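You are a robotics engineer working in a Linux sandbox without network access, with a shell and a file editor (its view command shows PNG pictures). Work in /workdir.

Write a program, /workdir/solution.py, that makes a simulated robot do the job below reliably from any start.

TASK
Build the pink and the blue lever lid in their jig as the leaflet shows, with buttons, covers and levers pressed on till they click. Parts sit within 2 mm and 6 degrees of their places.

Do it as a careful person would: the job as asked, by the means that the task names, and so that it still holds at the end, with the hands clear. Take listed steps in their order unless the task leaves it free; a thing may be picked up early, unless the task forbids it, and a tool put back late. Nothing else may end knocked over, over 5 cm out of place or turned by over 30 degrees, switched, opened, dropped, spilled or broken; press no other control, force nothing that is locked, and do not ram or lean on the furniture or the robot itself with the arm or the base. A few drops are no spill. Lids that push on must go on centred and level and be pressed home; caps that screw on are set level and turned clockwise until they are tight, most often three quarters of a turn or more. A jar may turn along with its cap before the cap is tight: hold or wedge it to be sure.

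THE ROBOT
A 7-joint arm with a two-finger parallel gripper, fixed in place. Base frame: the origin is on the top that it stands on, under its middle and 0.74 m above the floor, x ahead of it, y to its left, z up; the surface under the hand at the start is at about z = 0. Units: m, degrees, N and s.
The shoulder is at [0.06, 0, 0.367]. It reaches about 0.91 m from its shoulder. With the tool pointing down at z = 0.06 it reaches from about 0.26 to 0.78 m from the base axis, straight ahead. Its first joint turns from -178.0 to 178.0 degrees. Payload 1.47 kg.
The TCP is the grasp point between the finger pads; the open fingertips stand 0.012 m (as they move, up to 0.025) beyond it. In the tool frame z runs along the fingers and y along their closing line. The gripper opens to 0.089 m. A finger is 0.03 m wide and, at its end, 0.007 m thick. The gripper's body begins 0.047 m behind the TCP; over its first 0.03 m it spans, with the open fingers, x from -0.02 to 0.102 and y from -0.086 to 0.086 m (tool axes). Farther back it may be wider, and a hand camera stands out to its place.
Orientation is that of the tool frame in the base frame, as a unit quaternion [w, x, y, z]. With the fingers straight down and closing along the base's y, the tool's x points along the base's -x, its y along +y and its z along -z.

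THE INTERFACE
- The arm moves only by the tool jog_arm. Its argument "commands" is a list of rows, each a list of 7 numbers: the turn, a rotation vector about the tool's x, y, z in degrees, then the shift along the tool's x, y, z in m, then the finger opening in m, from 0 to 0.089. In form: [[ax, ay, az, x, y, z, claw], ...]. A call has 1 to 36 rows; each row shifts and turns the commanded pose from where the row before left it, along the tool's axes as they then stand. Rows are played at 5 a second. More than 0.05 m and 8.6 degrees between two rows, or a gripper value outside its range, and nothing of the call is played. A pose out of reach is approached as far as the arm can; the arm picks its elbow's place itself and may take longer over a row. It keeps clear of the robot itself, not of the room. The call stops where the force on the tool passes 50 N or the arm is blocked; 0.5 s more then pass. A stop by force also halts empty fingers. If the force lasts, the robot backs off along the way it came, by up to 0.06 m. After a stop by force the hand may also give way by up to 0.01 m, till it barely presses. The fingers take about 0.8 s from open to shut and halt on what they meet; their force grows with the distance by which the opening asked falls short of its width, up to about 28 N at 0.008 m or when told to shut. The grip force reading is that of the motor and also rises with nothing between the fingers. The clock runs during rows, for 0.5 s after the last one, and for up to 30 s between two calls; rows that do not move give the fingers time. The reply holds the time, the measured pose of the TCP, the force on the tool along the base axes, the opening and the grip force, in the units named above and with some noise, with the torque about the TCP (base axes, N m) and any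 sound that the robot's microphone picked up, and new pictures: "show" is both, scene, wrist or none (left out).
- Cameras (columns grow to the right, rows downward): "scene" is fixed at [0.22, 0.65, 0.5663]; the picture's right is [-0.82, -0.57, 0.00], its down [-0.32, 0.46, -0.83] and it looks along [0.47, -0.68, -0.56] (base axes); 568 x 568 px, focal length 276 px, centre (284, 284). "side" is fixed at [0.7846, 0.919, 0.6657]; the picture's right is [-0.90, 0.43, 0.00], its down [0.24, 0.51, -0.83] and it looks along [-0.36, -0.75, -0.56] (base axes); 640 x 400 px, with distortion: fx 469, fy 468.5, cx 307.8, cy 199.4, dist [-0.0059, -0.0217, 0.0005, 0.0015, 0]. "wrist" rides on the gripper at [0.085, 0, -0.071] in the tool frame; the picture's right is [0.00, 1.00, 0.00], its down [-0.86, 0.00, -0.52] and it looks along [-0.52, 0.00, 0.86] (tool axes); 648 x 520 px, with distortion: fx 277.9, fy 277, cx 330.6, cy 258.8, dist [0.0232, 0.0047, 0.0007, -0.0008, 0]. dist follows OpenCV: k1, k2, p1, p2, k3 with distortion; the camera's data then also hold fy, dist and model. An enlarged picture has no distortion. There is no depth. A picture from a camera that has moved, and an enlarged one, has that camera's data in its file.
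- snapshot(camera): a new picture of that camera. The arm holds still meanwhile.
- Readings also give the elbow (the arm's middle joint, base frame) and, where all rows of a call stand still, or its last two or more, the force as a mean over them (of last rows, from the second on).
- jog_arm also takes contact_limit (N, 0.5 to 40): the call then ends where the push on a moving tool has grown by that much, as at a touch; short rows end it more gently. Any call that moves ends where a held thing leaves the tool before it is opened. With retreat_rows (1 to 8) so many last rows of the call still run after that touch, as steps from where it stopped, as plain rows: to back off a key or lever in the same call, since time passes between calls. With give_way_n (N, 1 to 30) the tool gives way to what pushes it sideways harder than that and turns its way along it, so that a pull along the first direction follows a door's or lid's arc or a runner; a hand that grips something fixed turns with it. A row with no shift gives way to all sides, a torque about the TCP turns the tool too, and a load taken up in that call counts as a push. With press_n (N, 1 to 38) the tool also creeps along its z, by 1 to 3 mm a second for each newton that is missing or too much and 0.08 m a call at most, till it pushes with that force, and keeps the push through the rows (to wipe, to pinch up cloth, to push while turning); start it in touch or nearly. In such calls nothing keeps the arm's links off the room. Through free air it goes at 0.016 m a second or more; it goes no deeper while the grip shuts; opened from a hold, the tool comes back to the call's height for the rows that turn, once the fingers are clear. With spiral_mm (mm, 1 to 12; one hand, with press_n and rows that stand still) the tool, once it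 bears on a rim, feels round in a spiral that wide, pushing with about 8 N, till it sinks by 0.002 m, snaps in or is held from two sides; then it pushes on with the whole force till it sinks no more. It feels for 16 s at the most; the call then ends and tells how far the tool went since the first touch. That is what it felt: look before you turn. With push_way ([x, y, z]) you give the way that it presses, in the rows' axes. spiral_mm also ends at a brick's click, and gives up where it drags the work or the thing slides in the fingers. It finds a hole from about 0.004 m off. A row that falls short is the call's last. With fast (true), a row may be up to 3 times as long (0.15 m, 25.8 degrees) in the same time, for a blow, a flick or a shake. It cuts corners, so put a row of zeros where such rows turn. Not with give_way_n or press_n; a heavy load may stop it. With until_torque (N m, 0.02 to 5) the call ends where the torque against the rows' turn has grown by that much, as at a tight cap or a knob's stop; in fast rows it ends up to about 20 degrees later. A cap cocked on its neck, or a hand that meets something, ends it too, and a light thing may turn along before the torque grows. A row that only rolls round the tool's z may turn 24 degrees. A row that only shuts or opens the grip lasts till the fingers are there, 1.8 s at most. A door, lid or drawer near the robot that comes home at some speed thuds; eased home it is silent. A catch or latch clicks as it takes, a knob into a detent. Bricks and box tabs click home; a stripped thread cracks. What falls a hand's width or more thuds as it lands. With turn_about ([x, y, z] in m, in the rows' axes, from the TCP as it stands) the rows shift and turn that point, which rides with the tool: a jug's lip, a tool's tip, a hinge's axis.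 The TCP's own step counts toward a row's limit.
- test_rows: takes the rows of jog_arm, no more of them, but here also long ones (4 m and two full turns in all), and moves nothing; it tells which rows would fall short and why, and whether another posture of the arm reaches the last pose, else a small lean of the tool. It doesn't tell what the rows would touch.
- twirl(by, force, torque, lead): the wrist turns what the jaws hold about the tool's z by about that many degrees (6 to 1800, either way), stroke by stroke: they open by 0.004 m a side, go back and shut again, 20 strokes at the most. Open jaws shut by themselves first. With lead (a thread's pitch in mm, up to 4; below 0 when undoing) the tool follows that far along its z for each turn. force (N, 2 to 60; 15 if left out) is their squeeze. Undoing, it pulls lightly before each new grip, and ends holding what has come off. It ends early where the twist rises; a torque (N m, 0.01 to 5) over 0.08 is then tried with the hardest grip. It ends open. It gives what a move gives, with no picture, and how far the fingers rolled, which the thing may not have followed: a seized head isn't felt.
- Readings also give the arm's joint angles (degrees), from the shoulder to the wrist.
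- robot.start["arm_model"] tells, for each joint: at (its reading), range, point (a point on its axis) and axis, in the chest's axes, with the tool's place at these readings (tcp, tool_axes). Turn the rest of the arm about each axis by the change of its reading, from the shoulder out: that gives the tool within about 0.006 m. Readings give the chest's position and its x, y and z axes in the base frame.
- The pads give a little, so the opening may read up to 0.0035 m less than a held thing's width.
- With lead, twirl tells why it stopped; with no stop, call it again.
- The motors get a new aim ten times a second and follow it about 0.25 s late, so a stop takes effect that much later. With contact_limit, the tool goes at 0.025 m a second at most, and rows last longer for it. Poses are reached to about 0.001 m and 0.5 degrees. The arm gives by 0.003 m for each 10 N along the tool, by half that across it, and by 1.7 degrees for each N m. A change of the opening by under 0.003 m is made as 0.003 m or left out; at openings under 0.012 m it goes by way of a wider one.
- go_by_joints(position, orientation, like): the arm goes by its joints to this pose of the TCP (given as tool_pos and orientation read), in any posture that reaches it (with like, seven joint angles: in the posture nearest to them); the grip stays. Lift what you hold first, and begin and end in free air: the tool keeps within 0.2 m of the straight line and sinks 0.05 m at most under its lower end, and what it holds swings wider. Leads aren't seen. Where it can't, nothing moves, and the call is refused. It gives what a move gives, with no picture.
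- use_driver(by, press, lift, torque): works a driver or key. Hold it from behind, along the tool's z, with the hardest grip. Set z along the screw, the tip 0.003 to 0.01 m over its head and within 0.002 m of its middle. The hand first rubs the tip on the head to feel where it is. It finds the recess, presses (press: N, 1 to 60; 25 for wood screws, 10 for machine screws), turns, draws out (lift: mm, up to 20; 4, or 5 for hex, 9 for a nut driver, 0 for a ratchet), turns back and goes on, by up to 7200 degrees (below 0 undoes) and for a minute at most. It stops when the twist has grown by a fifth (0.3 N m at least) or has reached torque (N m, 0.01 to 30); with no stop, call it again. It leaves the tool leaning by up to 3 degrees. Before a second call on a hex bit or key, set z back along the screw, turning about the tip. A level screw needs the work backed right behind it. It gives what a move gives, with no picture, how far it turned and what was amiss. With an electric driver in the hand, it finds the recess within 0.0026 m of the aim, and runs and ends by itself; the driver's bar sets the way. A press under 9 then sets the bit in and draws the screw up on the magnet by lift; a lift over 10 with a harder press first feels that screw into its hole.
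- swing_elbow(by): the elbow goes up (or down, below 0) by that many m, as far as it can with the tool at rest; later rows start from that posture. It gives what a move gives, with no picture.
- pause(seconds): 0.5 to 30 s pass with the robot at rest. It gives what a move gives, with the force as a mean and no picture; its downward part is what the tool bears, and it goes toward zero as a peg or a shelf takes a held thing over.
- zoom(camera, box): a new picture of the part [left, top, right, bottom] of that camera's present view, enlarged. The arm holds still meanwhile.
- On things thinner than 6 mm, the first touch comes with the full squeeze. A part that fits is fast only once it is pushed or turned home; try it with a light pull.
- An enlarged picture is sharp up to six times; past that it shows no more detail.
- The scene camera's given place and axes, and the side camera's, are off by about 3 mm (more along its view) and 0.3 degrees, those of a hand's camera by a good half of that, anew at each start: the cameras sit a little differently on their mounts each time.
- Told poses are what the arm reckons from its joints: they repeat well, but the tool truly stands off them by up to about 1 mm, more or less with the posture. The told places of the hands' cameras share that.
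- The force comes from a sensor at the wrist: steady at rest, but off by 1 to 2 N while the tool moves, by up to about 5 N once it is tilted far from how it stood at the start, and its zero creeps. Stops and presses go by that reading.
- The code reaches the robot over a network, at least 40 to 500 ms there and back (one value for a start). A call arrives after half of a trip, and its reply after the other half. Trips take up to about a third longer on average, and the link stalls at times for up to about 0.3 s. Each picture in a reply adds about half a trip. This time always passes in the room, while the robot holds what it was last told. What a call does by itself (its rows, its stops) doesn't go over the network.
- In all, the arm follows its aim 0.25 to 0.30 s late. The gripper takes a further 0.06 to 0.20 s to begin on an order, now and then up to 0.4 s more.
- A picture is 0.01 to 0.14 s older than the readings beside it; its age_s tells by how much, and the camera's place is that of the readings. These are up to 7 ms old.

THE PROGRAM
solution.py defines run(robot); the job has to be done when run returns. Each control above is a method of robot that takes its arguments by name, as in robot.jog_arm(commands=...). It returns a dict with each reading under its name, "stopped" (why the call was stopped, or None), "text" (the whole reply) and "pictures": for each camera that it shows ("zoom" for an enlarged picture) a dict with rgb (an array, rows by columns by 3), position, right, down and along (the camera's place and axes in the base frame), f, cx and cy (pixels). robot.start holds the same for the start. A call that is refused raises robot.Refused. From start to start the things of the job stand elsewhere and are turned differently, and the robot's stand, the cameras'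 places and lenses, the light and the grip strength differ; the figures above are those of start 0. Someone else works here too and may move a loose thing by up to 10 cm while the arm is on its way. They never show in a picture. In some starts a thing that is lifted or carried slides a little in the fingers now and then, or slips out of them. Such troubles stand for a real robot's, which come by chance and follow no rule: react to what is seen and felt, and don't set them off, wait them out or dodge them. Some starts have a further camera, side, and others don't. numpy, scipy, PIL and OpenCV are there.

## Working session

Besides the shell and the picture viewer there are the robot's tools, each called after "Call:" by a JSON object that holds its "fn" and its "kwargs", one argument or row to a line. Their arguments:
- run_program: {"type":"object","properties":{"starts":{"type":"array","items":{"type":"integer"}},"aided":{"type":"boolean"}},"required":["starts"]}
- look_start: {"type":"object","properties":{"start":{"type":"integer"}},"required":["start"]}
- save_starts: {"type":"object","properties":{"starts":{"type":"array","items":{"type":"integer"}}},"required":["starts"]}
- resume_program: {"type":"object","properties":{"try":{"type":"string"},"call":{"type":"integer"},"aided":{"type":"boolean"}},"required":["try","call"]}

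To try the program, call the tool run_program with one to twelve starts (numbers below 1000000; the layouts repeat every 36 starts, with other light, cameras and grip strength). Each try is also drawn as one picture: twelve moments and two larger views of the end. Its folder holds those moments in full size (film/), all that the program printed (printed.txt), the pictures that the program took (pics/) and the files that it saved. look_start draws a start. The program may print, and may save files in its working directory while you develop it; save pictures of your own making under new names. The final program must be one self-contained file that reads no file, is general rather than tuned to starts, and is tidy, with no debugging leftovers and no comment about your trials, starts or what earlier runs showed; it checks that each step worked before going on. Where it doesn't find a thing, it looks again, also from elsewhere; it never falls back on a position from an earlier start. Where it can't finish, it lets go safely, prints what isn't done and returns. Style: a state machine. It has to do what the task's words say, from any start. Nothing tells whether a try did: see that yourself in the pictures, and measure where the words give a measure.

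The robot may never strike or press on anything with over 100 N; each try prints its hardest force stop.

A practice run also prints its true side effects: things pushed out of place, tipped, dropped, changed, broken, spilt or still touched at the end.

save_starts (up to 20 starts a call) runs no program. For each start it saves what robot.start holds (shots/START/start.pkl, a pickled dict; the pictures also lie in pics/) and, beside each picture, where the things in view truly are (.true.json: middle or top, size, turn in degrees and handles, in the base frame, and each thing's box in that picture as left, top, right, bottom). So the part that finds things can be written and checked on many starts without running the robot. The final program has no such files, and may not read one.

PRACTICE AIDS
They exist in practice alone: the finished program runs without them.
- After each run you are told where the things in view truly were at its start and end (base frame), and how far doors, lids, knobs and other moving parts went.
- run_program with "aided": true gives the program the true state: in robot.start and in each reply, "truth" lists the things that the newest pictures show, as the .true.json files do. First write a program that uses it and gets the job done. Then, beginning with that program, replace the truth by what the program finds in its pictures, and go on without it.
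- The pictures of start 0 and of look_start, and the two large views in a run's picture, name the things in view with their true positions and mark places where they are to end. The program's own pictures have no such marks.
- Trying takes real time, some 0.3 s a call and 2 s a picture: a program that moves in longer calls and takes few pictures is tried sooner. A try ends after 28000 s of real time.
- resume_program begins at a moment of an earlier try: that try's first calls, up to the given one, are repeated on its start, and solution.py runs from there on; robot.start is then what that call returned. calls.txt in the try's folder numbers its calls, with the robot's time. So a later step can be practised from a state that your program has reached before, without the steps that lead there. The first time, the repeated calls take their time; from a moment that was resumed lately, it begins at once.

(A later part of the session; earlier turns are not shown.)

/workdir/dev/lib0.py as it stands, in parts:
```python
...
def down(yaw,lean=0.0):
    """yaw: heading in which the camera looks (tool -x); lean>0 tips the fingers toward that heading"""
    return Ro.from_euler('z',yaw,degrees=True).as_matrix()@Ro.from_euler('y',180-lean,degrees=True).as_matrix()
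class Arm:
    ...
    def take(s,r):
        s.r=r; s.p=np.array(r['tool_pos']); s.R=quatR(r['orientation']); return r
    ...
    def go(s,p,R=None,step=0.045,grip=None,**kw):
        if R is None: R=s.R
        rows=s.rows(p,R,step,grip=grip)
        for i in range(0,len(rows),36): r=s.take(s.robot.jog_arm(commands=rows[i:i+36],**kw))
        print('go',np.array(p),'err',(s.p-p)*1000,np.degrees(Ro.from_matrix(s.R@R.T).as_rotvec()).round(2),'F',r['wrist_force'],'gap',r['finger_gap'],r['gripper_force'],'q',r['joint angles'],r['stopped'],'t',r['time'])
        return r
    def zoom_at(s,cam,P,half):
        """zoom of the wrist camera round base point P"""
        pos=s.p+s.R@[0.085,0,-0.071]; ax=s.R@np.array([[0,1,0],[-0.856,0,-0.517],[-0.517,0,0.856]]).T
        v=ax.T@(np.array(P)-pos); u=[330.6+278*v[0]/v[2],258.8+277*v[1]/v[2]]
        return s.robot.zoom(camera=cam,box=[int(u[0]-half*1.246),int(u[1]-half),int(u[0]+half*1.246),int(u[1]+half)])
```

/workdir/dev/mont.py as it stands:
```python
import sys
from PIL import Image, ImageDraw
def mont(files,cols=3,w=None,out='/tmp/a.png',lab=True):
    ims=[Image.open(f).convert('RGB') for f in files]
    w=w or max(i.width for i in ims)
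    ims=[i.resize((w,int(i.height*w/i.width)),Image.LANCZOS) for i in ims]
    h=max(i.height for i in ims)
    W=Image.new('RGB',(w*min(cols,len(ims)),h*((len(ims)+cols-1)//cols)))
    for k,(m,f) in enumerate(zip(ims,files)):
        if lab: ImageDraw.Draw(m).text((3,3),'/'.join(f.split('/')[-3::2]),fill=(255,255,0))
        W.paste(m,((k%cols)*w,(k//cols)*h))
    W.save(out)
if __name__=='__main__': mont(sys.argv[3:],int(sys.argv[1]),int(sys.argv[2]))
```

View /tmp/a.png

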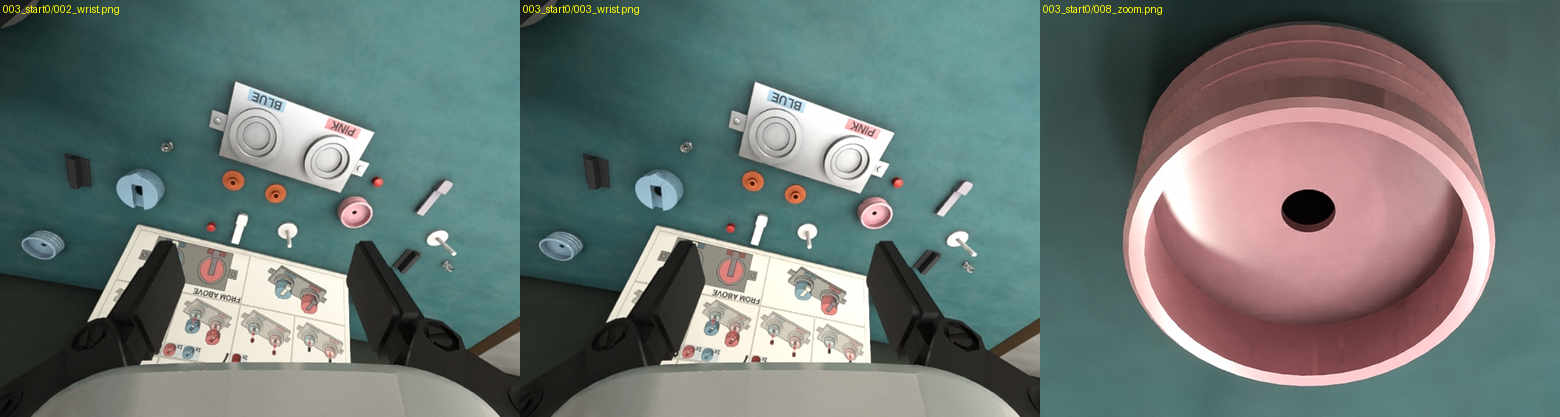

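```bash
cd /workdir; python3 dev/mont.py 3 520 runs/003_start0/pics/0[1-9]*_zoom.png; cat runs/003_start0/calls.txt | head -5; cat runs/003_start0/pics/013_zoom.json
```

```text
1 2.9 s jog_arm
2 4.4 s jog_arm
3 5.4 s jog_arm
4 6.3 s jog_arm
5 8.8 s jog_arm
{"position": [0.4184, 0.2393, 0.1271], "right": [-0.7184, 0.6956, -0.0055], "down": [0.5963, 0.6198, 0.5102], "along": [0.3582, 0.3633, -0.8601], "f": 1335.6, "cx": 329.0, "cy": 100.1, "age_s": 0.042}
```

View /tmp/a.png

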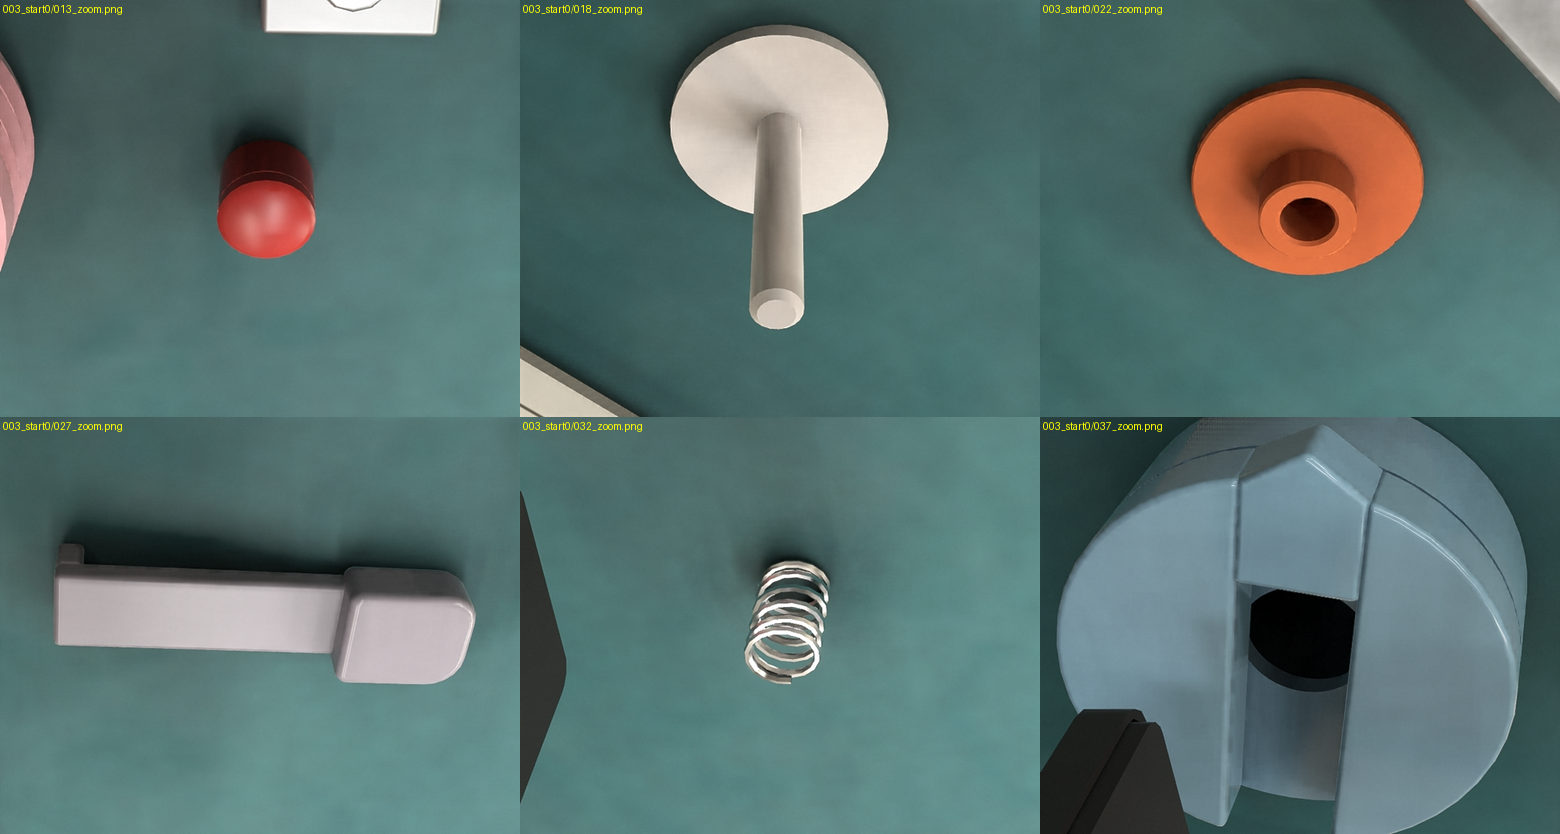

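```bash
cd /workdir; cat > /tmp/p.py <<'E'
import pickle,numpy as np,cv2
from scipy.spatial.transform import Rotation as Ro
np.set_printoptions(precision=4,suppress=True,linewidth=200)
W=[]
for i in range(18):
    s=pickle.load(open(f'shots/{i}/start.pkl','rb'))
    m=s['arm_model']; q=np.radians(m['at']); pt=np.array(m['point']); ax=np.array(m['axis'])
    # bring to zero
    T=np.eye(4); P=[];A=[]
    for k in range(7):
        p=T[:3,:3]@pt[k]+T[:3,3]; a=T[:3,:3]@ax[k]; a/=np.linalg.norm(a); P.append(p);A.append(a)
        R=Ro.from_rotvec(-a*q[k]).as_matrix(); M=np.eye(4); M[:3,:3]=R; M[:3,3]=p-R@p; T=M@T
    if i<2: print(np.hstack([P,A]), T[:3,:3]@m['tcp']+T[:3,3], T[:3,:3]@np.array(m['tool_axes']).T, m['range'])
    W.append(cv2.resize(s['pictures']['wrist']['rgb'][285:335,190:240],None,fx=4,fy=4,interpolation=cv2.INTER_NEAREST))
W=np.vstack([np.hstack(W[:9]),np.hstack(W[9:])]); W=(255*(W/255)**0.6).astype(np.uint8)
cv2.imwrite('/tmp/a.png',W[...,::-1])
E
python3 /tmp/p.py
```

```text
[[ 0.06    0.      0.      0.      0.      1.    ]
 [ 0.06    0.      0.     -0.0001  1.      0.    ]
 [ 0.06   -0.      0.2931  0.0001 -0.      1.    ]
 [ 0.1125  0.      0.293  -0.0001  1.     -0.    ]
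 [ 0.035   0.      0.6356  0.0001 -0.      1.    ]
 [ 0.035   0.      0.6356 -0.0002  1.      0.    ]
 [-0.0411 -0.      0.7327  0.0001 -0.      1.    ]] [-0.0411 -0.0001  0.8825] [[-1.      0.0001  0.0001]
 [-0.0001 -1.     -0.    ]
 [ 0.0001 -0.      1.    ]] [[-175.0, 175.0], [-116.0, 118.0], [-175.0, 175.0], [-3.0, 181.0], [-175.0, 175.0], [-95.0, 178.0], [-175.0, 175.0]]
[[ 0.06    0.      0.      0.      0.      1.    ]
 [ 0.06    0.      0.     -0.0001  1.      0.    ]
 [ 0.06   -0.      0.293  -0.     -0.      1.    ]
 [ 0.1125  0.      0.293   0.      1.     -0.    ]
 [ 0.035   0.      0.6356  0.      0.      1.    ]
 [ 0.035   0.      0.6356 -0.0001  1.     -0.    ]
 [-0.041  -0.      0.7326 -0.      0.      1.    ]] [-0.0411  0.      0.8824] [[-1.      0.0001 -0.    ]
 [-0.0001 -1.      0.    ]
 [-0.      0.      1.    ]] [[-175.0, 175.0], [-116.0, 118.0], [-175.0, 175.0], [-3.0, 181.0], [-175.0, 175.0], [-95.0, 178.0], [-175.0, 175.0]]
```

View /tmp/a.png

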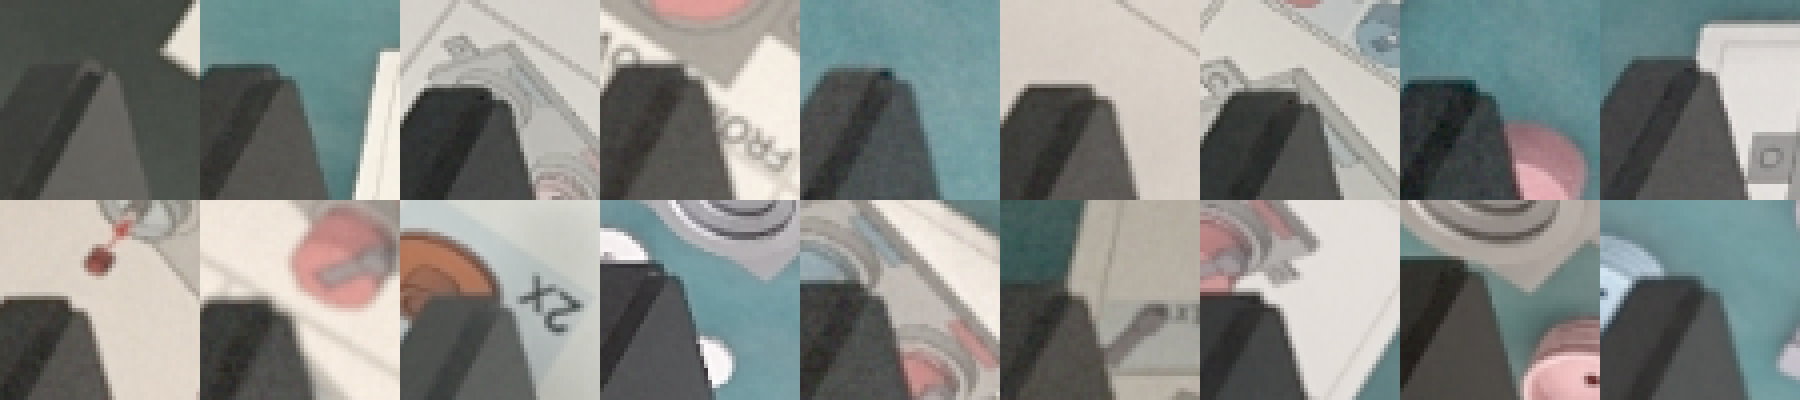

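```bash
cd /workdir; cat >> dev/lib0.py <<'E'
PT=np.array([[.06,0,0],[.06,0,0],[.06,0,.293],[.1125,0,.293],[.035,0,.6356],[.035,0,.6356],[-.041,0,.7326]])+[0,0,.367]
AX=np.array([[0,0,1],[0,1,0],[0,0,1],[0,1,0],[0,0,1],[0,1,0],[0,0,1.]])
LO=np.array([-175,-116,-175,-3,-175,-95,-175.]);HI=np.array([175,118,175,181,175,178,175.])
def fk(q):
    R=np.eye(3);t=np.zeros(3);P=[];A=[]
    for k in range(7):
        P.append(R@PT[k]+t);A.append(R@AX[k])
        M=Ro.from_rotvec(AX[k]*np.radians(q[k])).as_matrix(); t=t+R@(PT[k]-M@PT[k]); R=R@M
    return R@[-.041,0,.8824+.367]+t,R@np.diag([-1,-1,1.]),np.array(P),np.array(A)
def ik(p,R):
    from scipy.optimize import least_squares
    az=np.degrees(np.arctan2(p[1],p[0]-.06)); yaw=np.degrees(np.arctan2(-R[1,0],-R[0,0]))
    q0=np.array([az,20,0,110,0,50,np.clip((az-yaw)%360-180,-170,170)])
    def f(q):
        a,b,_,_=fk(q); return np.r_[(a-p)*1000,Ro.from_matrix(b@R.T).as_rotvec()*300,q[2]*.001]
    r=least_squares(f,q0,bounds=(LO,HI)); return r.x,r.cost
def jgo(a,p,R):
    q,c=ik(np.array(p),R); x=Ro.from_matrix(R).as_quat()
    r=a.take(a.robot.go_by_joints(position=list(map(float,p)),orientation=[float(x[3]),*map(float,x[:3])],like=list(map(float,q))))
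    print('jgo',np.array(p),q.round(1),round(c,3),'err',(a.p-p)*1000,np.degrees(Ro.from_matrix(a.R@R.T).as_rotvec()).round(2),r['joint angles'],r['stopped'],r['time'])
    return r
def proj(pic,P):
    v=np.array([pic['right'],pic['down'],pic['along']])@(np.array(P)-pic['position']); return np.array([pic['cx'],pic['cy']])+pic['f']*v[:2]/v[2]
E
cat > /tmp/m.py <<'E'
def run(robot):
    a=Arm(robot)
    r=jgo(a,[0.33,0.22,0.33],down(-90)); print(r['text'])
    a.go([0.33,0.3,0.15])
    def row(*c,n=1,**kw):
        p0=a.p;R0=a.R
        r=a.take(robot.jog_arm(commands=[list(c)]*n,**kw)); print('row',c,n,'moved',R0.T@(a.p-p0)*1000,np.degrees(Ro.from_matrix(R0.T@a.R).as_rotvec()).round(2),a.p,r['joint angles'],r['finger_gap'],r['time'])
    for k in range(3): row(0,0,0,0,0,0,.089)
    row(0,0,0,0,0,0,.089,n=5)
    for k in range(4): row(0,0,0,.0003,0,0,.089)
    for k in range(4): row(0,0,0,-.0003,0,0,.089)
    for k in range(3): row(0,0,0,0,.001,0,.089)
    for k in range(3): row(0,0,0,0,-.001,0,.089)
    for k in range(3): row(0,0,0,0,0,.01,.089)
    for k in range(3): row(0,0,0,0,0,-.01,.089)
    row(0,0,8,0.04,0,0,.089)
    row(0,0,-8,0,0,0,.089)
    row(0,0,0,-0.04,0,0,.089)
    out=[]
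    sc=robot.start['pictures']['scene']
    for yaw,g in ((-151,.089),(-61,.089),(-151,.0),(119,.045)):
        if yaw==119: jgo(a,[0.33,0.42,0.35],down(yaw))
        a.go([0.33,0.42,0.35],down(yaw),grip=g); a.go([0.33,0.42,0.35],down(yaw))
        u=proj(sc,a.p+[0,0,.09]); z=robot.zoom(camera='scene',box=[int(u[0]-130),int(u[1]-170),int(u[0]+130),int(u[1]+90)])
        out.append((a.r,z['pictures']['zoom']))
    a.go([0.33,0.3,0.3],down(180),grip=.089)
    for yaw in (180,270,90,135):
        jgo(a,[0.36,0.23,0.2],down(yaw)) if yaw in (180,90) else a.go([0.36,0.23,0.2],down(yaw))
        a.go([0.36,0.23,0.12],down(yaw))
        z=a.zoom_at('wrist',[0.36,0.23,0.01],150); out.append((a.r,z['pictures']['zoom']))
        a.go([0.36,0.23,0.2],down(yaw))
    pickle.dump(out,open('out.pkl','wb'))
E
cat dev/lib0.py /tmp/m.py > solution.py
```

```text
(no output)
```

Call:
{"fn": "run_program", "kwargs": {
  "starts": [0],
  "aided": true
}}

```text
start 0: the program ran to its end; ended at 73 s after 59 calls; force stops 0; side effects: none; picture: runs/004_start0/film.png
truly, at the start (base frame, m): lid valve middle [0.65, 0.378, 0.023], turned -139.0 degrees; valve seal middle [0.38, 0.101, 0.006], turned 64.0 degrees; lid stopper middle [0.519, 0.257, 0.012], turned 29.0 degrees; valve spring middle [0.729, 0.387, 0.008], turned 50.0 degrees; lid valve middle [0.511, 0.139, 0.023], turned -179.0 degrees; valve seal middle [0.432, 0.152, 0.006], turned -2.0 degrees; lid stopper middle [0.333, -0.265, 0.012], turned -71.0 degrees; valve spring middle [0.289, 0.047, 0.008], turned -4.0 degrees; valve button middle [0.484, 0.306, 0.006], turned 60.0 degrees; lid cover middle [0.762, 0.223, 0.014], turned -172.0 degrees; lid lever middle [0.555, 0.38, 0.005],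 turned -49.0 degrees; valve button middle [0.439, 0.02, 0.006], turned -149.0 degrees; lid cover middle [0.323, -0.031, 0.014], turned 142.0 degrees; lid lever middle [0.466, 0.062, 0.005], turned -44.0 degrees; leaflet middle [0.593, -0.013, 0.133], turned -135.0 degrees
truly, at the end (base frame, m): lid valve middle [0.65, 0.378, 0.023], turned -139.0 degrees; valve seal middle [0.38, 0.101, 0.006], turned 64.0 degrees; lid stopper middle [0.519, 0.257, 0.012], turned 29.0 degrees; valve spring middle [0.729, 0.387, 0.008], turned 50.0 degrees; lid valve middle [0.511, 0.139, 0.023], turned -179.0 degrees; valve seal middle [0.432, 0.152, 0.006], turned -2.0 degrees; lid stopper middle [0.333, -0.265, 0.012], turned -71.0 degrees; valve spring middle [0.289, 0.047, 0.008], turned -4.0 degrees; valve button middle [0.484, 0.306, 0.006], turned 60.0 degrees; lid cover middle [0.762, 0.223, 0.014], turned -172.0 degrees; lid lever middle [0.555, 0.38, 0.005], turned -49.0 degrees; valve button middle [0.439, 0.02, 0.006], turned -149.0 degrees; lid cover middle [0.323, -0.031, 0.014], turned 142.0 degrees; lid lever middle [0.466, 0.062, 0.005], turned -44.0 degrees; leaflet middle [0.593, -0.013, 0.133], turned -135.0 degrees
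68.1, 29.1] None t 42.9
jgo [0.33 0.42 0.35] [ 57.3   4.8  -0.  107.4   0.   67.8 118.3] 0.0 err [-0.1 -0.1  0.1] [ 0.04 -0.16 -0.18] [46.3, 4.7, 11.4, 107.6, -1.1, 67.6, 119.3] None 45.9
go [0.33 0.42 0.35] err [-0.1  0.3 -0.3] [-0.14  0.22  0.17] F [-0.1, 0.0, 0.1] gap 0.0451 0.0 q [46.2, 5.1, 11.5, 107.1, -1.0, 68.1, 118.8] None t 47.3
go [0.33 0.42 0.35] err [-0.2  0.2 -0.2] [ 0.04 -0.16  0.23] F [-0.2, 0.1, 0.0] gap 0.0451 0.0 q [46.3, 4.7, 11.5, 107.7, -1.1, 67.5, 118.9] None t 48.3
go [0.33 0.3  0.3 ] err [ 0.1 -0.9  0.1] [ 0.23  0.23 -0.23] F [-0.4, 0.1, 0.0] gap 0.0888 0.1 q [42.2, -10.9, 5.4, 133.3, 1.5, 57.6, 46.8] None t 50.8
jgo [0.36 0.23 0.2 ] [-57.3  45.3  97.2 141.7 -54.4  60.2  77.7] 0.005 err [0.3 0.  0.1] [ 0.11 -0.23  0.  ] [-57.9, 43.3, 97.4, 142.1, -53.0, 58.5, 76.7] None 54.2
go [0.36 0.23 0.12] err [-1.2 -0.6 -0.4] [-0.34  0.23 -0.11] F [-0.3, 0.1, -0.2] gap 0.0888 0.2 q [-44.1, 42.9, 76.8, 142.6, -63.8, 47.7, 82.4] None t 55.3
go [0.36 0.23 0.2 ] err [0.3 0.  0.3] [ 0.46 -0.    0.  ] F [-0.2, 0.3, 0.0] gap 0.0888 0.2 q [-58.3, 42.7, 97.4, 142.2, -52.2, 57.8, 76.0] None t 56.6
go [0.36 0.23 0.2 ] err [ 0.5 -0.1  0.2] [-0.16  0.    0.32] F [-0.4, 0.1, 0.1] gap 0.0888 0.1 q [-54.5, 59.0, 98.0, 140.3, -63.6, 71.4, -6.7] None t 59.6
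go [0.36 0.23 0.12] err [0.3 0.4 0.2] [-0.24  0.08  0.08] F [-0.2, 0.1, 0.1] gap 0.0888 0.1 q [-47.7, 60.9, 82.7, 141.1, -75.7, 63.6, -2.0] None t 60.7
go [0.36 0.23 0.2 ] err [-0.4 -0.8  0. ] [ 0.32 -0.32 -0.4 ] F [0.0, 0.2, 0.1] gap 0.0888 0.1 q [-55.1, 59.2, 98.3, 140.9, -64.1, 71.1, -5.7] None t 62.0
jgo [0.36 0.23 0.2 ] [ 37.5  -5.2   0.  146.1   0.   39.1 127.5] 0.0 err [ 0.4 -0.3 -0.2] [ 0.08  0.08 -0.16] [36.7, -5.2, 0.6, 146.1, 0.3, 39.1, 127.4] None 65.9
go [0.36 0.23 0.12] err [-0.3 -0.1  0.4] [-0.    0.16 -0.16] F [-0.5, 0.0, 0.1] gap 0.0888 0.0 q [36.3, 8.2, 1.2, 148.0, -0.2, 24.0, 127.7] None t 66.9
go [0.36 0.23 0.2 ] err [-0.7  0.3  0. ] [-0.16 -0.49  0.4 ] F [-0.4, 0.3, -0.2] gap 0.0888 0.1 q [36.1, -5.4, 1.6, 146.4, -0.4, 38.7, 127.7] None t 68.4
go [0.36 0.23 0.2 ] err [0.5 0.3 0.2] [ 0.04  0.11 -0.03] F [-0.4, 0.2, -0.1] gap 0.0888 0.1 q [37.7, -5.1, -0.2, 145.9, 0.0, 39.2, 82.4] None t 70.2
go [0.36 0.23 0.12] err [-0.3 -0.6 -0.5] [-0.06  0.15 -0.18] F [-0.4, 0.2, -0.3] gap 0.0888 0.0 q [37.2, 8.3, 0.2, 148.1, 0.0, 23.8, 82.6] None t 71.3
go [0.36 0.23 0.2 ] err [0.1 0.3 0.4] [ 0.11 -0.04  0.08] F [-0.3, -0.1, -0.2] gap 0.0888 0.0 q [36.9, -5.3, 0.6, 146.2, 0.1, 39.0, 82.3] None t 72.6
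```

```bash
cd /workdir; head -42 runs/004_start0/printed.txt | cut -c1-190; ls runs/004_start0 runs/004_start0/pics;  python3 dev/mont.py 4 450 runs/004_start0/pics/*_zoom.png
```

```text
jgo [0.33 0.22 0.33] [ 39.2 -23.7   0.  139.6  -0.   64.2 -50.8] 0.0 err [ 0.2 -0.3  0.5] [ 0.   -0.16 -0.  ] [38.7, -23.8, 0.4, 139.5, 0.1, 64.2, -51.0] None 5.1
time: 5.1
tool_pos: [0.3302, 0.2197, 0.3305]
orientation: [0.001, 0.707, 0.707, 0.001]
wrist_force: [-0.1, -0.1, 0.1]
ft_torque: [0.02, -0.03, 0.0]
finger_gap: 0.0888
gripper_force: 0.0
joint angles: [38.7, -23.8, 0.4, 139.5, 0.1, 64.2, -51.0]
elbow: [0.005, -0.0431, 0.656]
chest position: [0.0001, -0.0001, 0.3669]
chest axes: [[1.0, 0.0, 0.0], [0.0, 1.0, 0.0], [0.0, 0.0, 1.0]]
go [0.33 0.3  0.15] err [-1.   0.5 -0.9] [-0.16  0.16 -0.16] F [0.2, 0.0, 0.0] gap 0.0888 0.1 q [41.5, 6.9, 6.5, 142.5, -1.8, 30.8, -40.4] None t 6.7
row (0, 0, 0, 0, 0, 0, 0.089) 1 moved [-0.5     0.1014 -0.0986] [-0.08  0.08  0.  ] [0.3291 0.3    0.1492] [41.5, 6.8, 6.5, 142.8, -1.7, 30.5, -40.5] 0.0888 7.6
row (0, 0, 0, 0, 0, 0, 0.089) 1 moved [0. 0. 0.] [0. 0. 0.] [0.3291 0.3    0.1492] [41.5, 6.8, 6.5, 142.8, -1.7, 30.5, -40.5] 0.0888 8.5
row (0, 0, 0, 0, 0, 0, 0.089) 1 moved [0. 0. 0.] [0. 0. 0.] [0.3291 0.3    0.1492] [41.5, 6.8, 6.5, 142.8, -1.7, 30.5, -40.5] 0.0888 9.3
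row (0, 0, 0, 0, 0, 0, 0.089) 5 moved [0. 0. 0.] [0. 0. 0.] [0.3291 0.3    0.1492] [41.5, 6.8, 6.5, 142.8, -1.7, 30.5, -40.5] 0.0888 11.0
row (0, 0, 0, 0.0003, 0, 0, 0.089) 1 moved [0.5035 1.1984 0.101 ] [0. 0. 0.] [0.3303 0.3005 0.1491] [41.4, 6.9, 6.5, 142.5, -1.7, 30.6, -40.5] 0.0888 11.9
row (0, 0, 0, 0.0003, 0, 0, 0.089) 1 moved [ 0.997  -1.0027 -0.1028] [0. 0. 0.] [0.3293 0.3015 0.1492] [41.5, 7.0, 6.6, 142.5, -1.8, 30.6, -40.4] 0.0888 12.8
row (0, 0, 0, 0.0003, 0, 0, 0.089) 1 moved [0.0003 0.1    0.0001] [0. 0. 0.] [0.3294 0.3015 0.1492] [41.5, 7.0, 6.6, 142.5, -1.8, 30.6, -40.4] 0.0888 13.6
row (0, 0, 0, 0.0003, 0, 0, 0.089) 1 moved [0. 0. 0.] [0. 0. 0.] [0.3294 0.3015 0.1492] [41.5, 7.0, 6.6, 142.5, -1.8, 30.6, -40.4] 0.0888 14.5
row (0, 0, 0, -0.0003, 0, 0, 0.089) 1 moved [-0.1     0.0003  0.0001] [0. 0. 0.] [0.3294 0.3014 0.1492] [41.5, 7.0, 6.6, 142.5, -1.8, 30.6, -40.4] 0.0888 15.4
row (0, 0, 0, -0.0003, 0, 0, 0.089) 1 moved [ 0.1    -0.0003 -0.0001] [0. 0. 0.] [0.3294 0.3015 0.1492] [41.5, 7.0, 6.6, 142.5, -1.8, 30.6, -40.4] 0.0888 16.3
row (0, 0, 0, -0.0003, 0, 0, 0.089) 1 moved [0. 0. 0.] [0. 0. 0.] [0.3294 0.3015 0.1492] [41.5, 7.0, 6.6, 142.5, -1.8, 30.6, -40.4] 0.0888 17.2
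row (0, 0, 0, -0.0003, 0, 0, 0.089) 1 moved [-1.7006 -0.1952  0.0021] [0. 0. 0.] [0.3292 0.2998 0.1492] [41.4, 6.8, 6.5, 142.8, -1.7, 30.5, -40.5] 0.0888 18.1
row (0, 0, 0, 0, 0.001, 0, 0.089) 1 moved [0.8027 0.8976 0.1001] [0. 0. 0.] [0.3301 0.3006 0.1491] [41.4, 7.0, 6.5, 142.5, -1.7, 30.6, -40.5] 0.0888 19.0
row (0, 0, 0, 0, 0.001, 0, 0.089) 1 moved [-0.2958  1.5008  0.0025] [0. 0. 0.] [0.3316 0.3003 0.1491] [41.3, 7.1, 6.5, 142.4, -1.7, 30.6, -40.7] 0.0888 19.8
row (0, 0, 0, 0, 0.001, 0, 0.089) 1 moved [0.5023 0.6983 0.2003] [0. 0. 0.] [0.3323 0.3008 0.1489] [41.3, 7.3, 6.4, 142.2, -1.8, 30.6, -40.7] 0.0888 20.7
row (0, 0, 0, 0, -0.001, 0, 0.089) 1 moved [-0.4038 -0.7973 -1.1006] [0. 0. 0.] [0.3315 0.3004 0.15  ] [41.3, 6.9, 6.5, 142.4, -1.7, 30.7, -40.7] 0.0888 21.6
row (0, 0, 0, 0, -0.001, 0, 0.089) 1 moved [ 0.2956 -1.601   0.0973] [0. 0. 0.] [0.3299 0.3007 0.1499] [41.4, 6.8, 6.6, 142.5, -1.7, 30.7, -40.5] 0.0888 22.5
row (0, 0, 0, 0, -0.001, 0, 0.089) 1 moved [-0.0999  0.1004 -0.0997] [0. 0. 0.] [0.33   0.3006 0.15  ] [41.4, 6.8, 6.6, 142.5, -1.7, 30.7, -40.5] 0.0888 23.3
row (0, 0, 0, 0, 0, 0.01, 0.089) 1 moved [-0.1866 -0.414  10.2997] [ 0.08 -0.08 -0.  ] [0.3296 0.3004 0.1397] [41.4, 8.5, 6.5, 142.7, -2.2, 28.9, -40.1] 0.0888 24.2
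row (0, 0, 0, 0, 0, 0.01, 0.089) 1 moved [ 0.1294 -0.0003 10.3997] [-0.08  0.08  0.  ] [0.3296 0.3005 0.1293] [41.5, 10.2, 6.4, 142.8, -2.7, 27.0, -39.7] 0.0888 25.1
row (0, 0, 0, 0, 0, 0.01, 0.089) 1 moved [ 0.0137 -0.0137  9.7   ] [0. 0. 0.] [0.3296 0.3005 0.1196] [41.5, 11.9, 6.2, 142.8, -3.2, 25.4, -39.3] 0.0888 26.0
row (0, 0, 0, 0, 0, -0.01, 0.089) 1 moved [ -0.4157  -0.4846 -10.1001] [-0.08  0.08 -0.08] [0.3291 0.3001 0.1297] [41.3, 10.1, 6.6, 143.0, -2.7, 27.0, -39.7] 0.0888 26.8
row (0, 0, 0, 0, 0, -0.01, 0.089) 1 moved [  0.201    0.7283 -10.098 ] [0. 0. 0.] [0.3298 0.3003 0.1398] [41.1, 8.4, 6.8, 142.8, -2.3, 28.8, -40.1] 0.0888 27.7
row (0, 0, 0, 0, 0, -0.01, 0.089) 1 moved [-0.3001 -0.0716 -9.9002] [0. 0. 0.] [0.3297 0.3    0.1497] [40.9, 6.7, 7.0, 142.8, -1.8, 30.5, -40.4] 0.0888 28.6
row (0, 0, 8, 0.04, 0, 0, 0.089) 1 moved [40.4004  0.2415  0.5008] [ 0.16 -0.17  8.11] [0.33   0.3404 0.1492] [43.9, 11.6, 7.5, 136.1, -2.9, 32.6, -28.0] 0.0888 29.5
row (0, 0, -8, 0, 0, 0, 0.089) 1 moved [ 0.1265 -0.5234 -0.1005] [ 0.    0.16 -8.19] [0.3295 0.3406 0.1493] [42.8, 11.5, 8.7, 136.2, -3.3, 32.4, -35.9] 0.0888 30.4
row (0, 0, 0, -0.04, 0, 0, 0.089) 1 moved [-40.3  -0.3   0.1] [-0.08  0.08  0.08] [0.3292 0.3003 0.1492] [39.9, 6.7, 8.0, 142.9, -1.8, 30.3, -40.5] 0.0888 31.3
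go [0.33 0.42 0.35] err [-0.4  0.6 -0.1] [-0.17  0.19 -0.15] F [-0.4, -0.2, -0.2] gap 0.0888 0.0 q [46.0, 5.0, 11.7, 107.2, -1.0, 68.0, 29.2] None t 33.5
go [0.33 0.42 0.35] err [ 0.2 -0.1  0.6] [0.08 0.14 0.07] F [0.0, -0.1, 0.0] gap 0.0888 0.1 q [45.9, 4.9, 11.7, 107.3, -0.9, 68.0, 28.8] None t 34.4
runs/004_start0:
calls.txt
film
film.png
out.pkl
pics
printed.txt
solution.py

runs/004_start0/pics:
000_scene.json
000_scene.png
000_side.json
000_side.png
000_wrist.json
000_wrist.png
038_zoom.json
038_zoom.png
042_zoom.json
042_zoom.png
045_zoom.json
045_zoom.png
050_zoom.json
050_zoom.png
055_zoom.json
055_zoom.png
060_zoom.json
060_zoom.png
065_zoom.json
065_zoom.png
070_zoom.json
070_zoom.png
```

View /tmp/a.png

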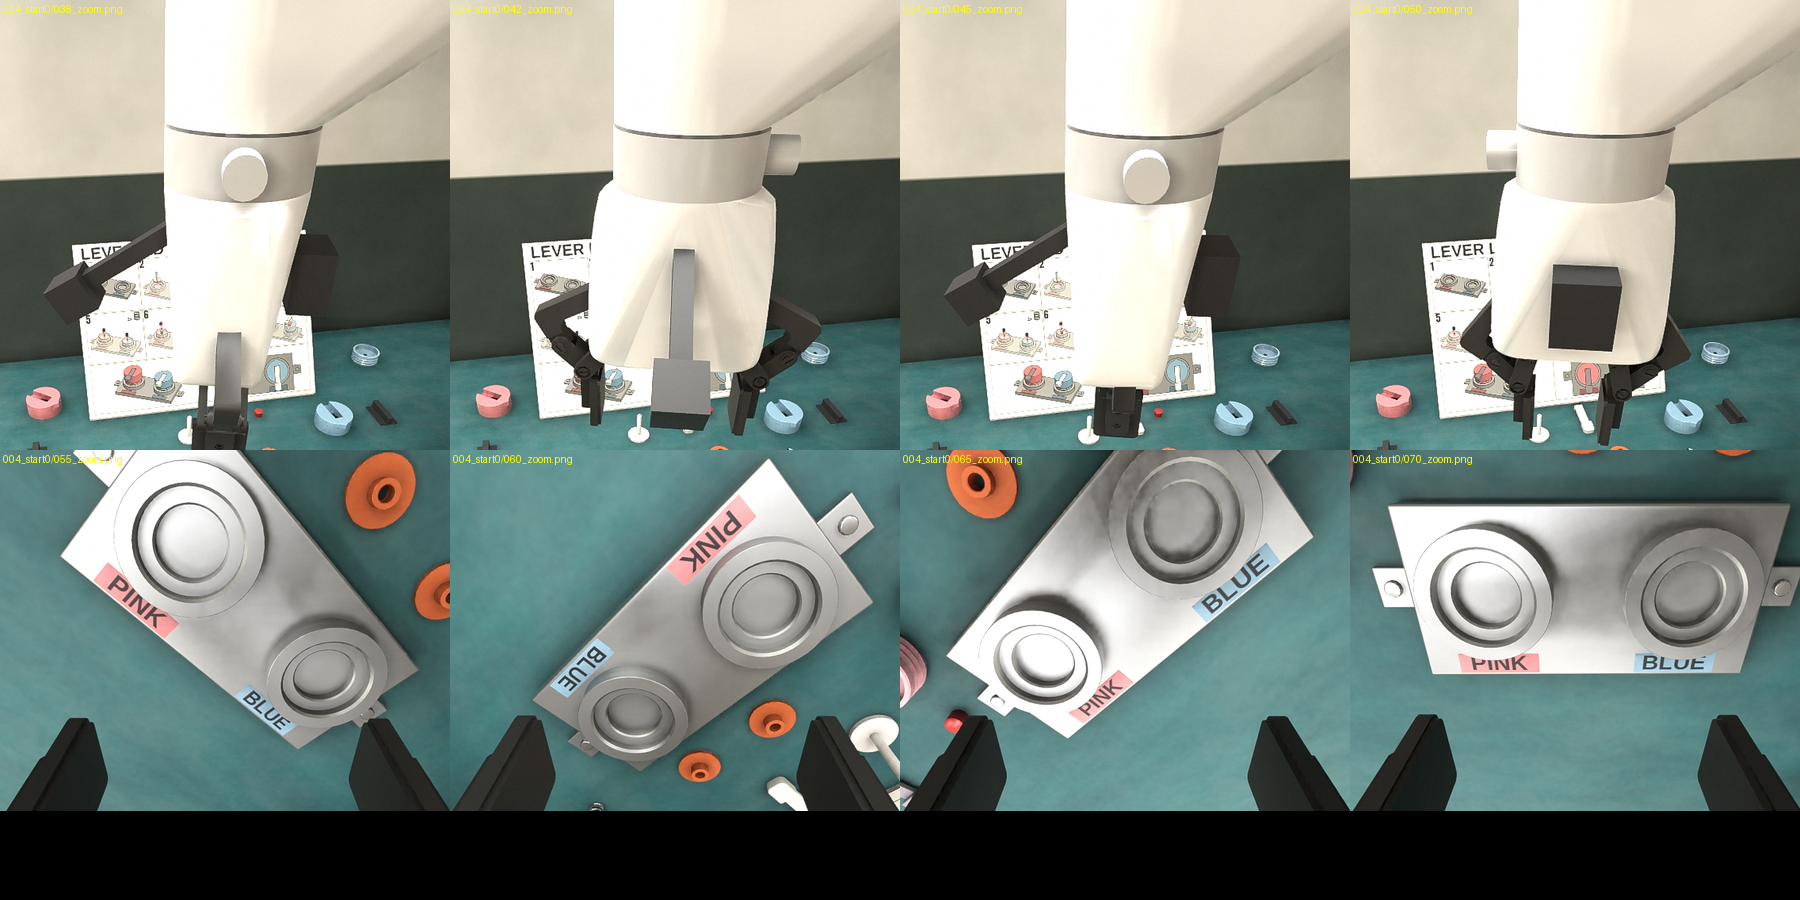

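```bash
cd /workdir; cat > /tmp/m.py <<'E'
def run(robot):
    a=Arm(robot); out=[]
    r=jgo(a,[0.36,0.25,0.33],down(225))
    a.go([0.36,0.25,0.2])
    def look(name,P,yaws,half,h=0.055,lean=0):
        P=np.array(P); az=np.degrees(np.arctan2(P[1],P[0]-.06))
        for y in yaws:
            R=down(az+y,lean); p=P-R@[0.012,0,h]
            a.go([a.p[0],a.p[1],max(a.p[2],0.1)]); a.go([p[0],p[1],max(p[2],0.1)],R); a.go(p,R)
            z=a.zoom_at('wrist',P,half); out.append((name,a.r,z['pictures']['zoom']))
    look('pink',[0.395,0.265,0.015],[180,90,180,270],75,0.07)
    look('blue',[0.322,0.19,0.015],[270,180,90],75,0.07)
    look('stopper',[0.519,0.257,0.012],[90,180,270],58)
    look('button',[0.484,0.306,0.006],[270,90],44)
    look('lever',[0.555,0.38,0.005],[90,180,270],66)
    look('valve',[0.65,0.378,0.023],[270,90],56,.06)
    a.go([0.45,0.25,0.15],down(200))
    look('seal',[0.38,0.101,0.006],[180,90],44)
    look('spring',[0.289,0.047,0.008],[90,],44)
    look('cover',[0.323,-0.031,0.014],[90,135,180,270],70,.065)
    pickle.dump(out,open('out.pkl','wb'))
E
cat dev/lib0.py /tmp/m.py > solution.py
```

```text
(no output)
```

Call:
{"fn": "run_program", "kwargs": {
  "starts": [0],
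  "aided": true
}}

```text
start 0: the program crashed; ended at 89 s after 75 calls; force stops 0; side effects: none; picture: runs/005_start0/film.png
truly, at the start (base frame, m): lid valve middle [0.65, 0.378, 0.023], turned -139.0 degrees; valve seal middle [0.38, 0.101, 0.006], turned 64.0 degrees; lid stopper middle [0.519, 0.257, 0.012], turned 29.0 degrees; valve spring middle [0.729, 0.387, 0.008], turned 50.0 degrees; lid valve middle [0.511, 0.139, 0.023], turned -179.0 degrees; valve seal middle [0.432, 0.152, 0.006], turned -2.0 degrees; lid stopper middle [0.333, -0.265, 0.012], turned -71.0 degrees; valve spring middle [0.289, 0.047, 0.008], turned -4.0 degrees; valve button middle [0.484, 0.306, 0.006], turned 60.0 degrees; lid cover middle [0.762, 0.223, 0.014], turned -172.0 degrees; lid lever middle [0.555, 0.38, 0.005], turned -49.0 degrees; valve button middle [0.439, 0.02, 0.006], turned -149.0 degrees; lid cover middle [0.323, -0.031, 0.014], turned 142.0 degrees; lid lever middle [0.466, 0.062, 0.005], turned -44.0 degrees; leaflet middle [0.593, -0.013, 0.133], turned -135.0 degrees
truly, at the end (base frame, m): lid valve middle [0.65, 0.378, 0.023], turned -139.0 degrees; valve seal middle [0.38, 0.101, 0.006], turned 64.0 degrees; lid stopper middle [0.519, 0.257, 0.012], turned 29.0 degrees; valve spring middle [0.729, 0.387, 0.008], turned 50.0 degrees; lid valve middle [0.511, 0.139, 0.023], turned -179.0 degrees; valve seal middle [0.432, 0.152, 0.006], turned -2.0 degrees; lid stopper middle [0.333, -0.265, 0.012], turned -71.0 degrees; valve spring middle [0.289, 0.047, 0.008], turned -4.0 degrees; valve button middle [0.484, 0.306, 0.006], turned 60.0 degrees; lid cover middle [0.762, 0.223, 0.014], turned -172.0 degrees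; lid lever middle [0.555, 0.38, 0.005], turned -49.0 degrees; valve button middle [0.439, 0.02, 0.006], turned -149.0 degrees; lid cover middle [0.323, -0.031, 0.014], turned 142.0 degrees; lid lever middle [0.466, 0.062, 0.005], turned -44.0 degrees; leaflet middle [0.593, -0.013, 0.133], turned -135.0 degrees
565 0.3679 0.1   ] err [0.1265 0.5041 0.2   ] [-0.46  0.12  0.22] F [-0.4, -0.1, -0.1] gap 0.0888 0.1 q [5.3, 89.0, 83.3, 48.6, -85.0, 86.0, -69.2] None t 78.2
go [0.6565 0.3679 0.083 ] err [ 0.1265  0.3041 -0.2   ] [ 0.3  -0.17  0.22] F [-0.4, 0.1, 0.0] gap 0.0888 0.0 q [4.4, 91.5, 85.0, 49.6, -87.8, 84.9, -68.9] None t 79.2
go [0.6566 0.3682 0.1   ] err [-0.2  0.  -0.5] [0. 0. 0.] F [-0.4, 0.2, 0.0] gap 0.0888 0.1 q [4.0, 89.8, 85.1, 50.3, -86.7, 86.0, -68.6] None t 80.3
go [0.6435 0.3881 0.1   ] err [ 5.1735 -7.8041  0.    ] [  0.17   0.05 -71.82] F [-0.2, 0.1, 0.0] gap 0.0888 0.0 q [5.4, 91.2, 88.2, 49.9, -89.8, 87.8, -175.5] None t 83.9
go [0.6435 0.3881 0.083 ] err [ 5.1735 -7.8041 16.9   ] [  0.17   0.05 -71.98] F [-0.4, 0.2, 0.2] gap 0.0888 0.0 q [5.4, 91.2, 88.2, 49.9, -89.8, 87.8, -175.4] None t 84.8
go [0.45 0.25 0.15] err [197.1 128.9 -50. ] [   0.15    0.03 -148.82] F [-0.2, 0.2, 0.0] gap 0.0888 0.2 q [4.6, 91.2, 88.1, 51.2, -89.8, 87.7, -175.4] None t 85.9
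go [0.6471 0.3789 0.1   ] err [0.  0.1 0. ] [0. 0. 0.] F [-0.2, 0.2, 0.1] gap 0.0888 0.1 q [4.7, 91.2, 88.1, 51.1, -89.8, 87.7, -175.4] None t 86.8
go [0.3686 0.0974 0.1   ] err [276.5435 279.4119  -0.1   ] [   0.15    0.02 -145.72] F [-0.9, 0.4, 0.0] gap 0.0888 0.0 q [3.6, 91.1, 88.0, 52.9, -89.7, 87.6, -175.3] None t 87.7
go [0.3686 0.0974 0.061 ] err [275.7435 277.9119  39.1   ] [   0.15    0.02 -145.31] F [-0.4, 0.2, -0.1] gap 0.0888 0.1 q [3.1, 91.0, 87.9, 53.6, -89.7, 87.6, -175.5] None t 88.5
Traceback (most recent call last):
  File "solution.py", line 73, in run
    look('seal',[0.38,0.101,0.006],[180,90],44)
    ~~~~^^^^^^^^^^^^^^^^^^^^^^^^^^^^^^^^^^^^^^^
  File "solution.py", line 65, in look
    z=a.zoom_at('wrist',P,half); out.append((name,a.r,z['pictures']['zoom']))
  File "solution.py", line 32, in zoom_at
    return s.robot.zoom(camera=cam,box=[int(u[0]-half*1.246),int(u[1]-half),int(u[0]+half*1.246),int(u[1]+half)])
           ~~~~~~~~~~~~^^^^^^^^^^^^^^^^^^^^^^^^^^^^^^^^^^^^^^^^^^^^^^^^^^^^^^^^^^^^^^^^^^^^^^^^^^^^^^^^^^^^^^^^^^
Refused: -735 is not a number from 0 to 648
```

```bash
cd /workdir; python3 dev/mont.py 5 360 runs/005_start0/pics/*_zoom.png
```

```text
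(no output)
```

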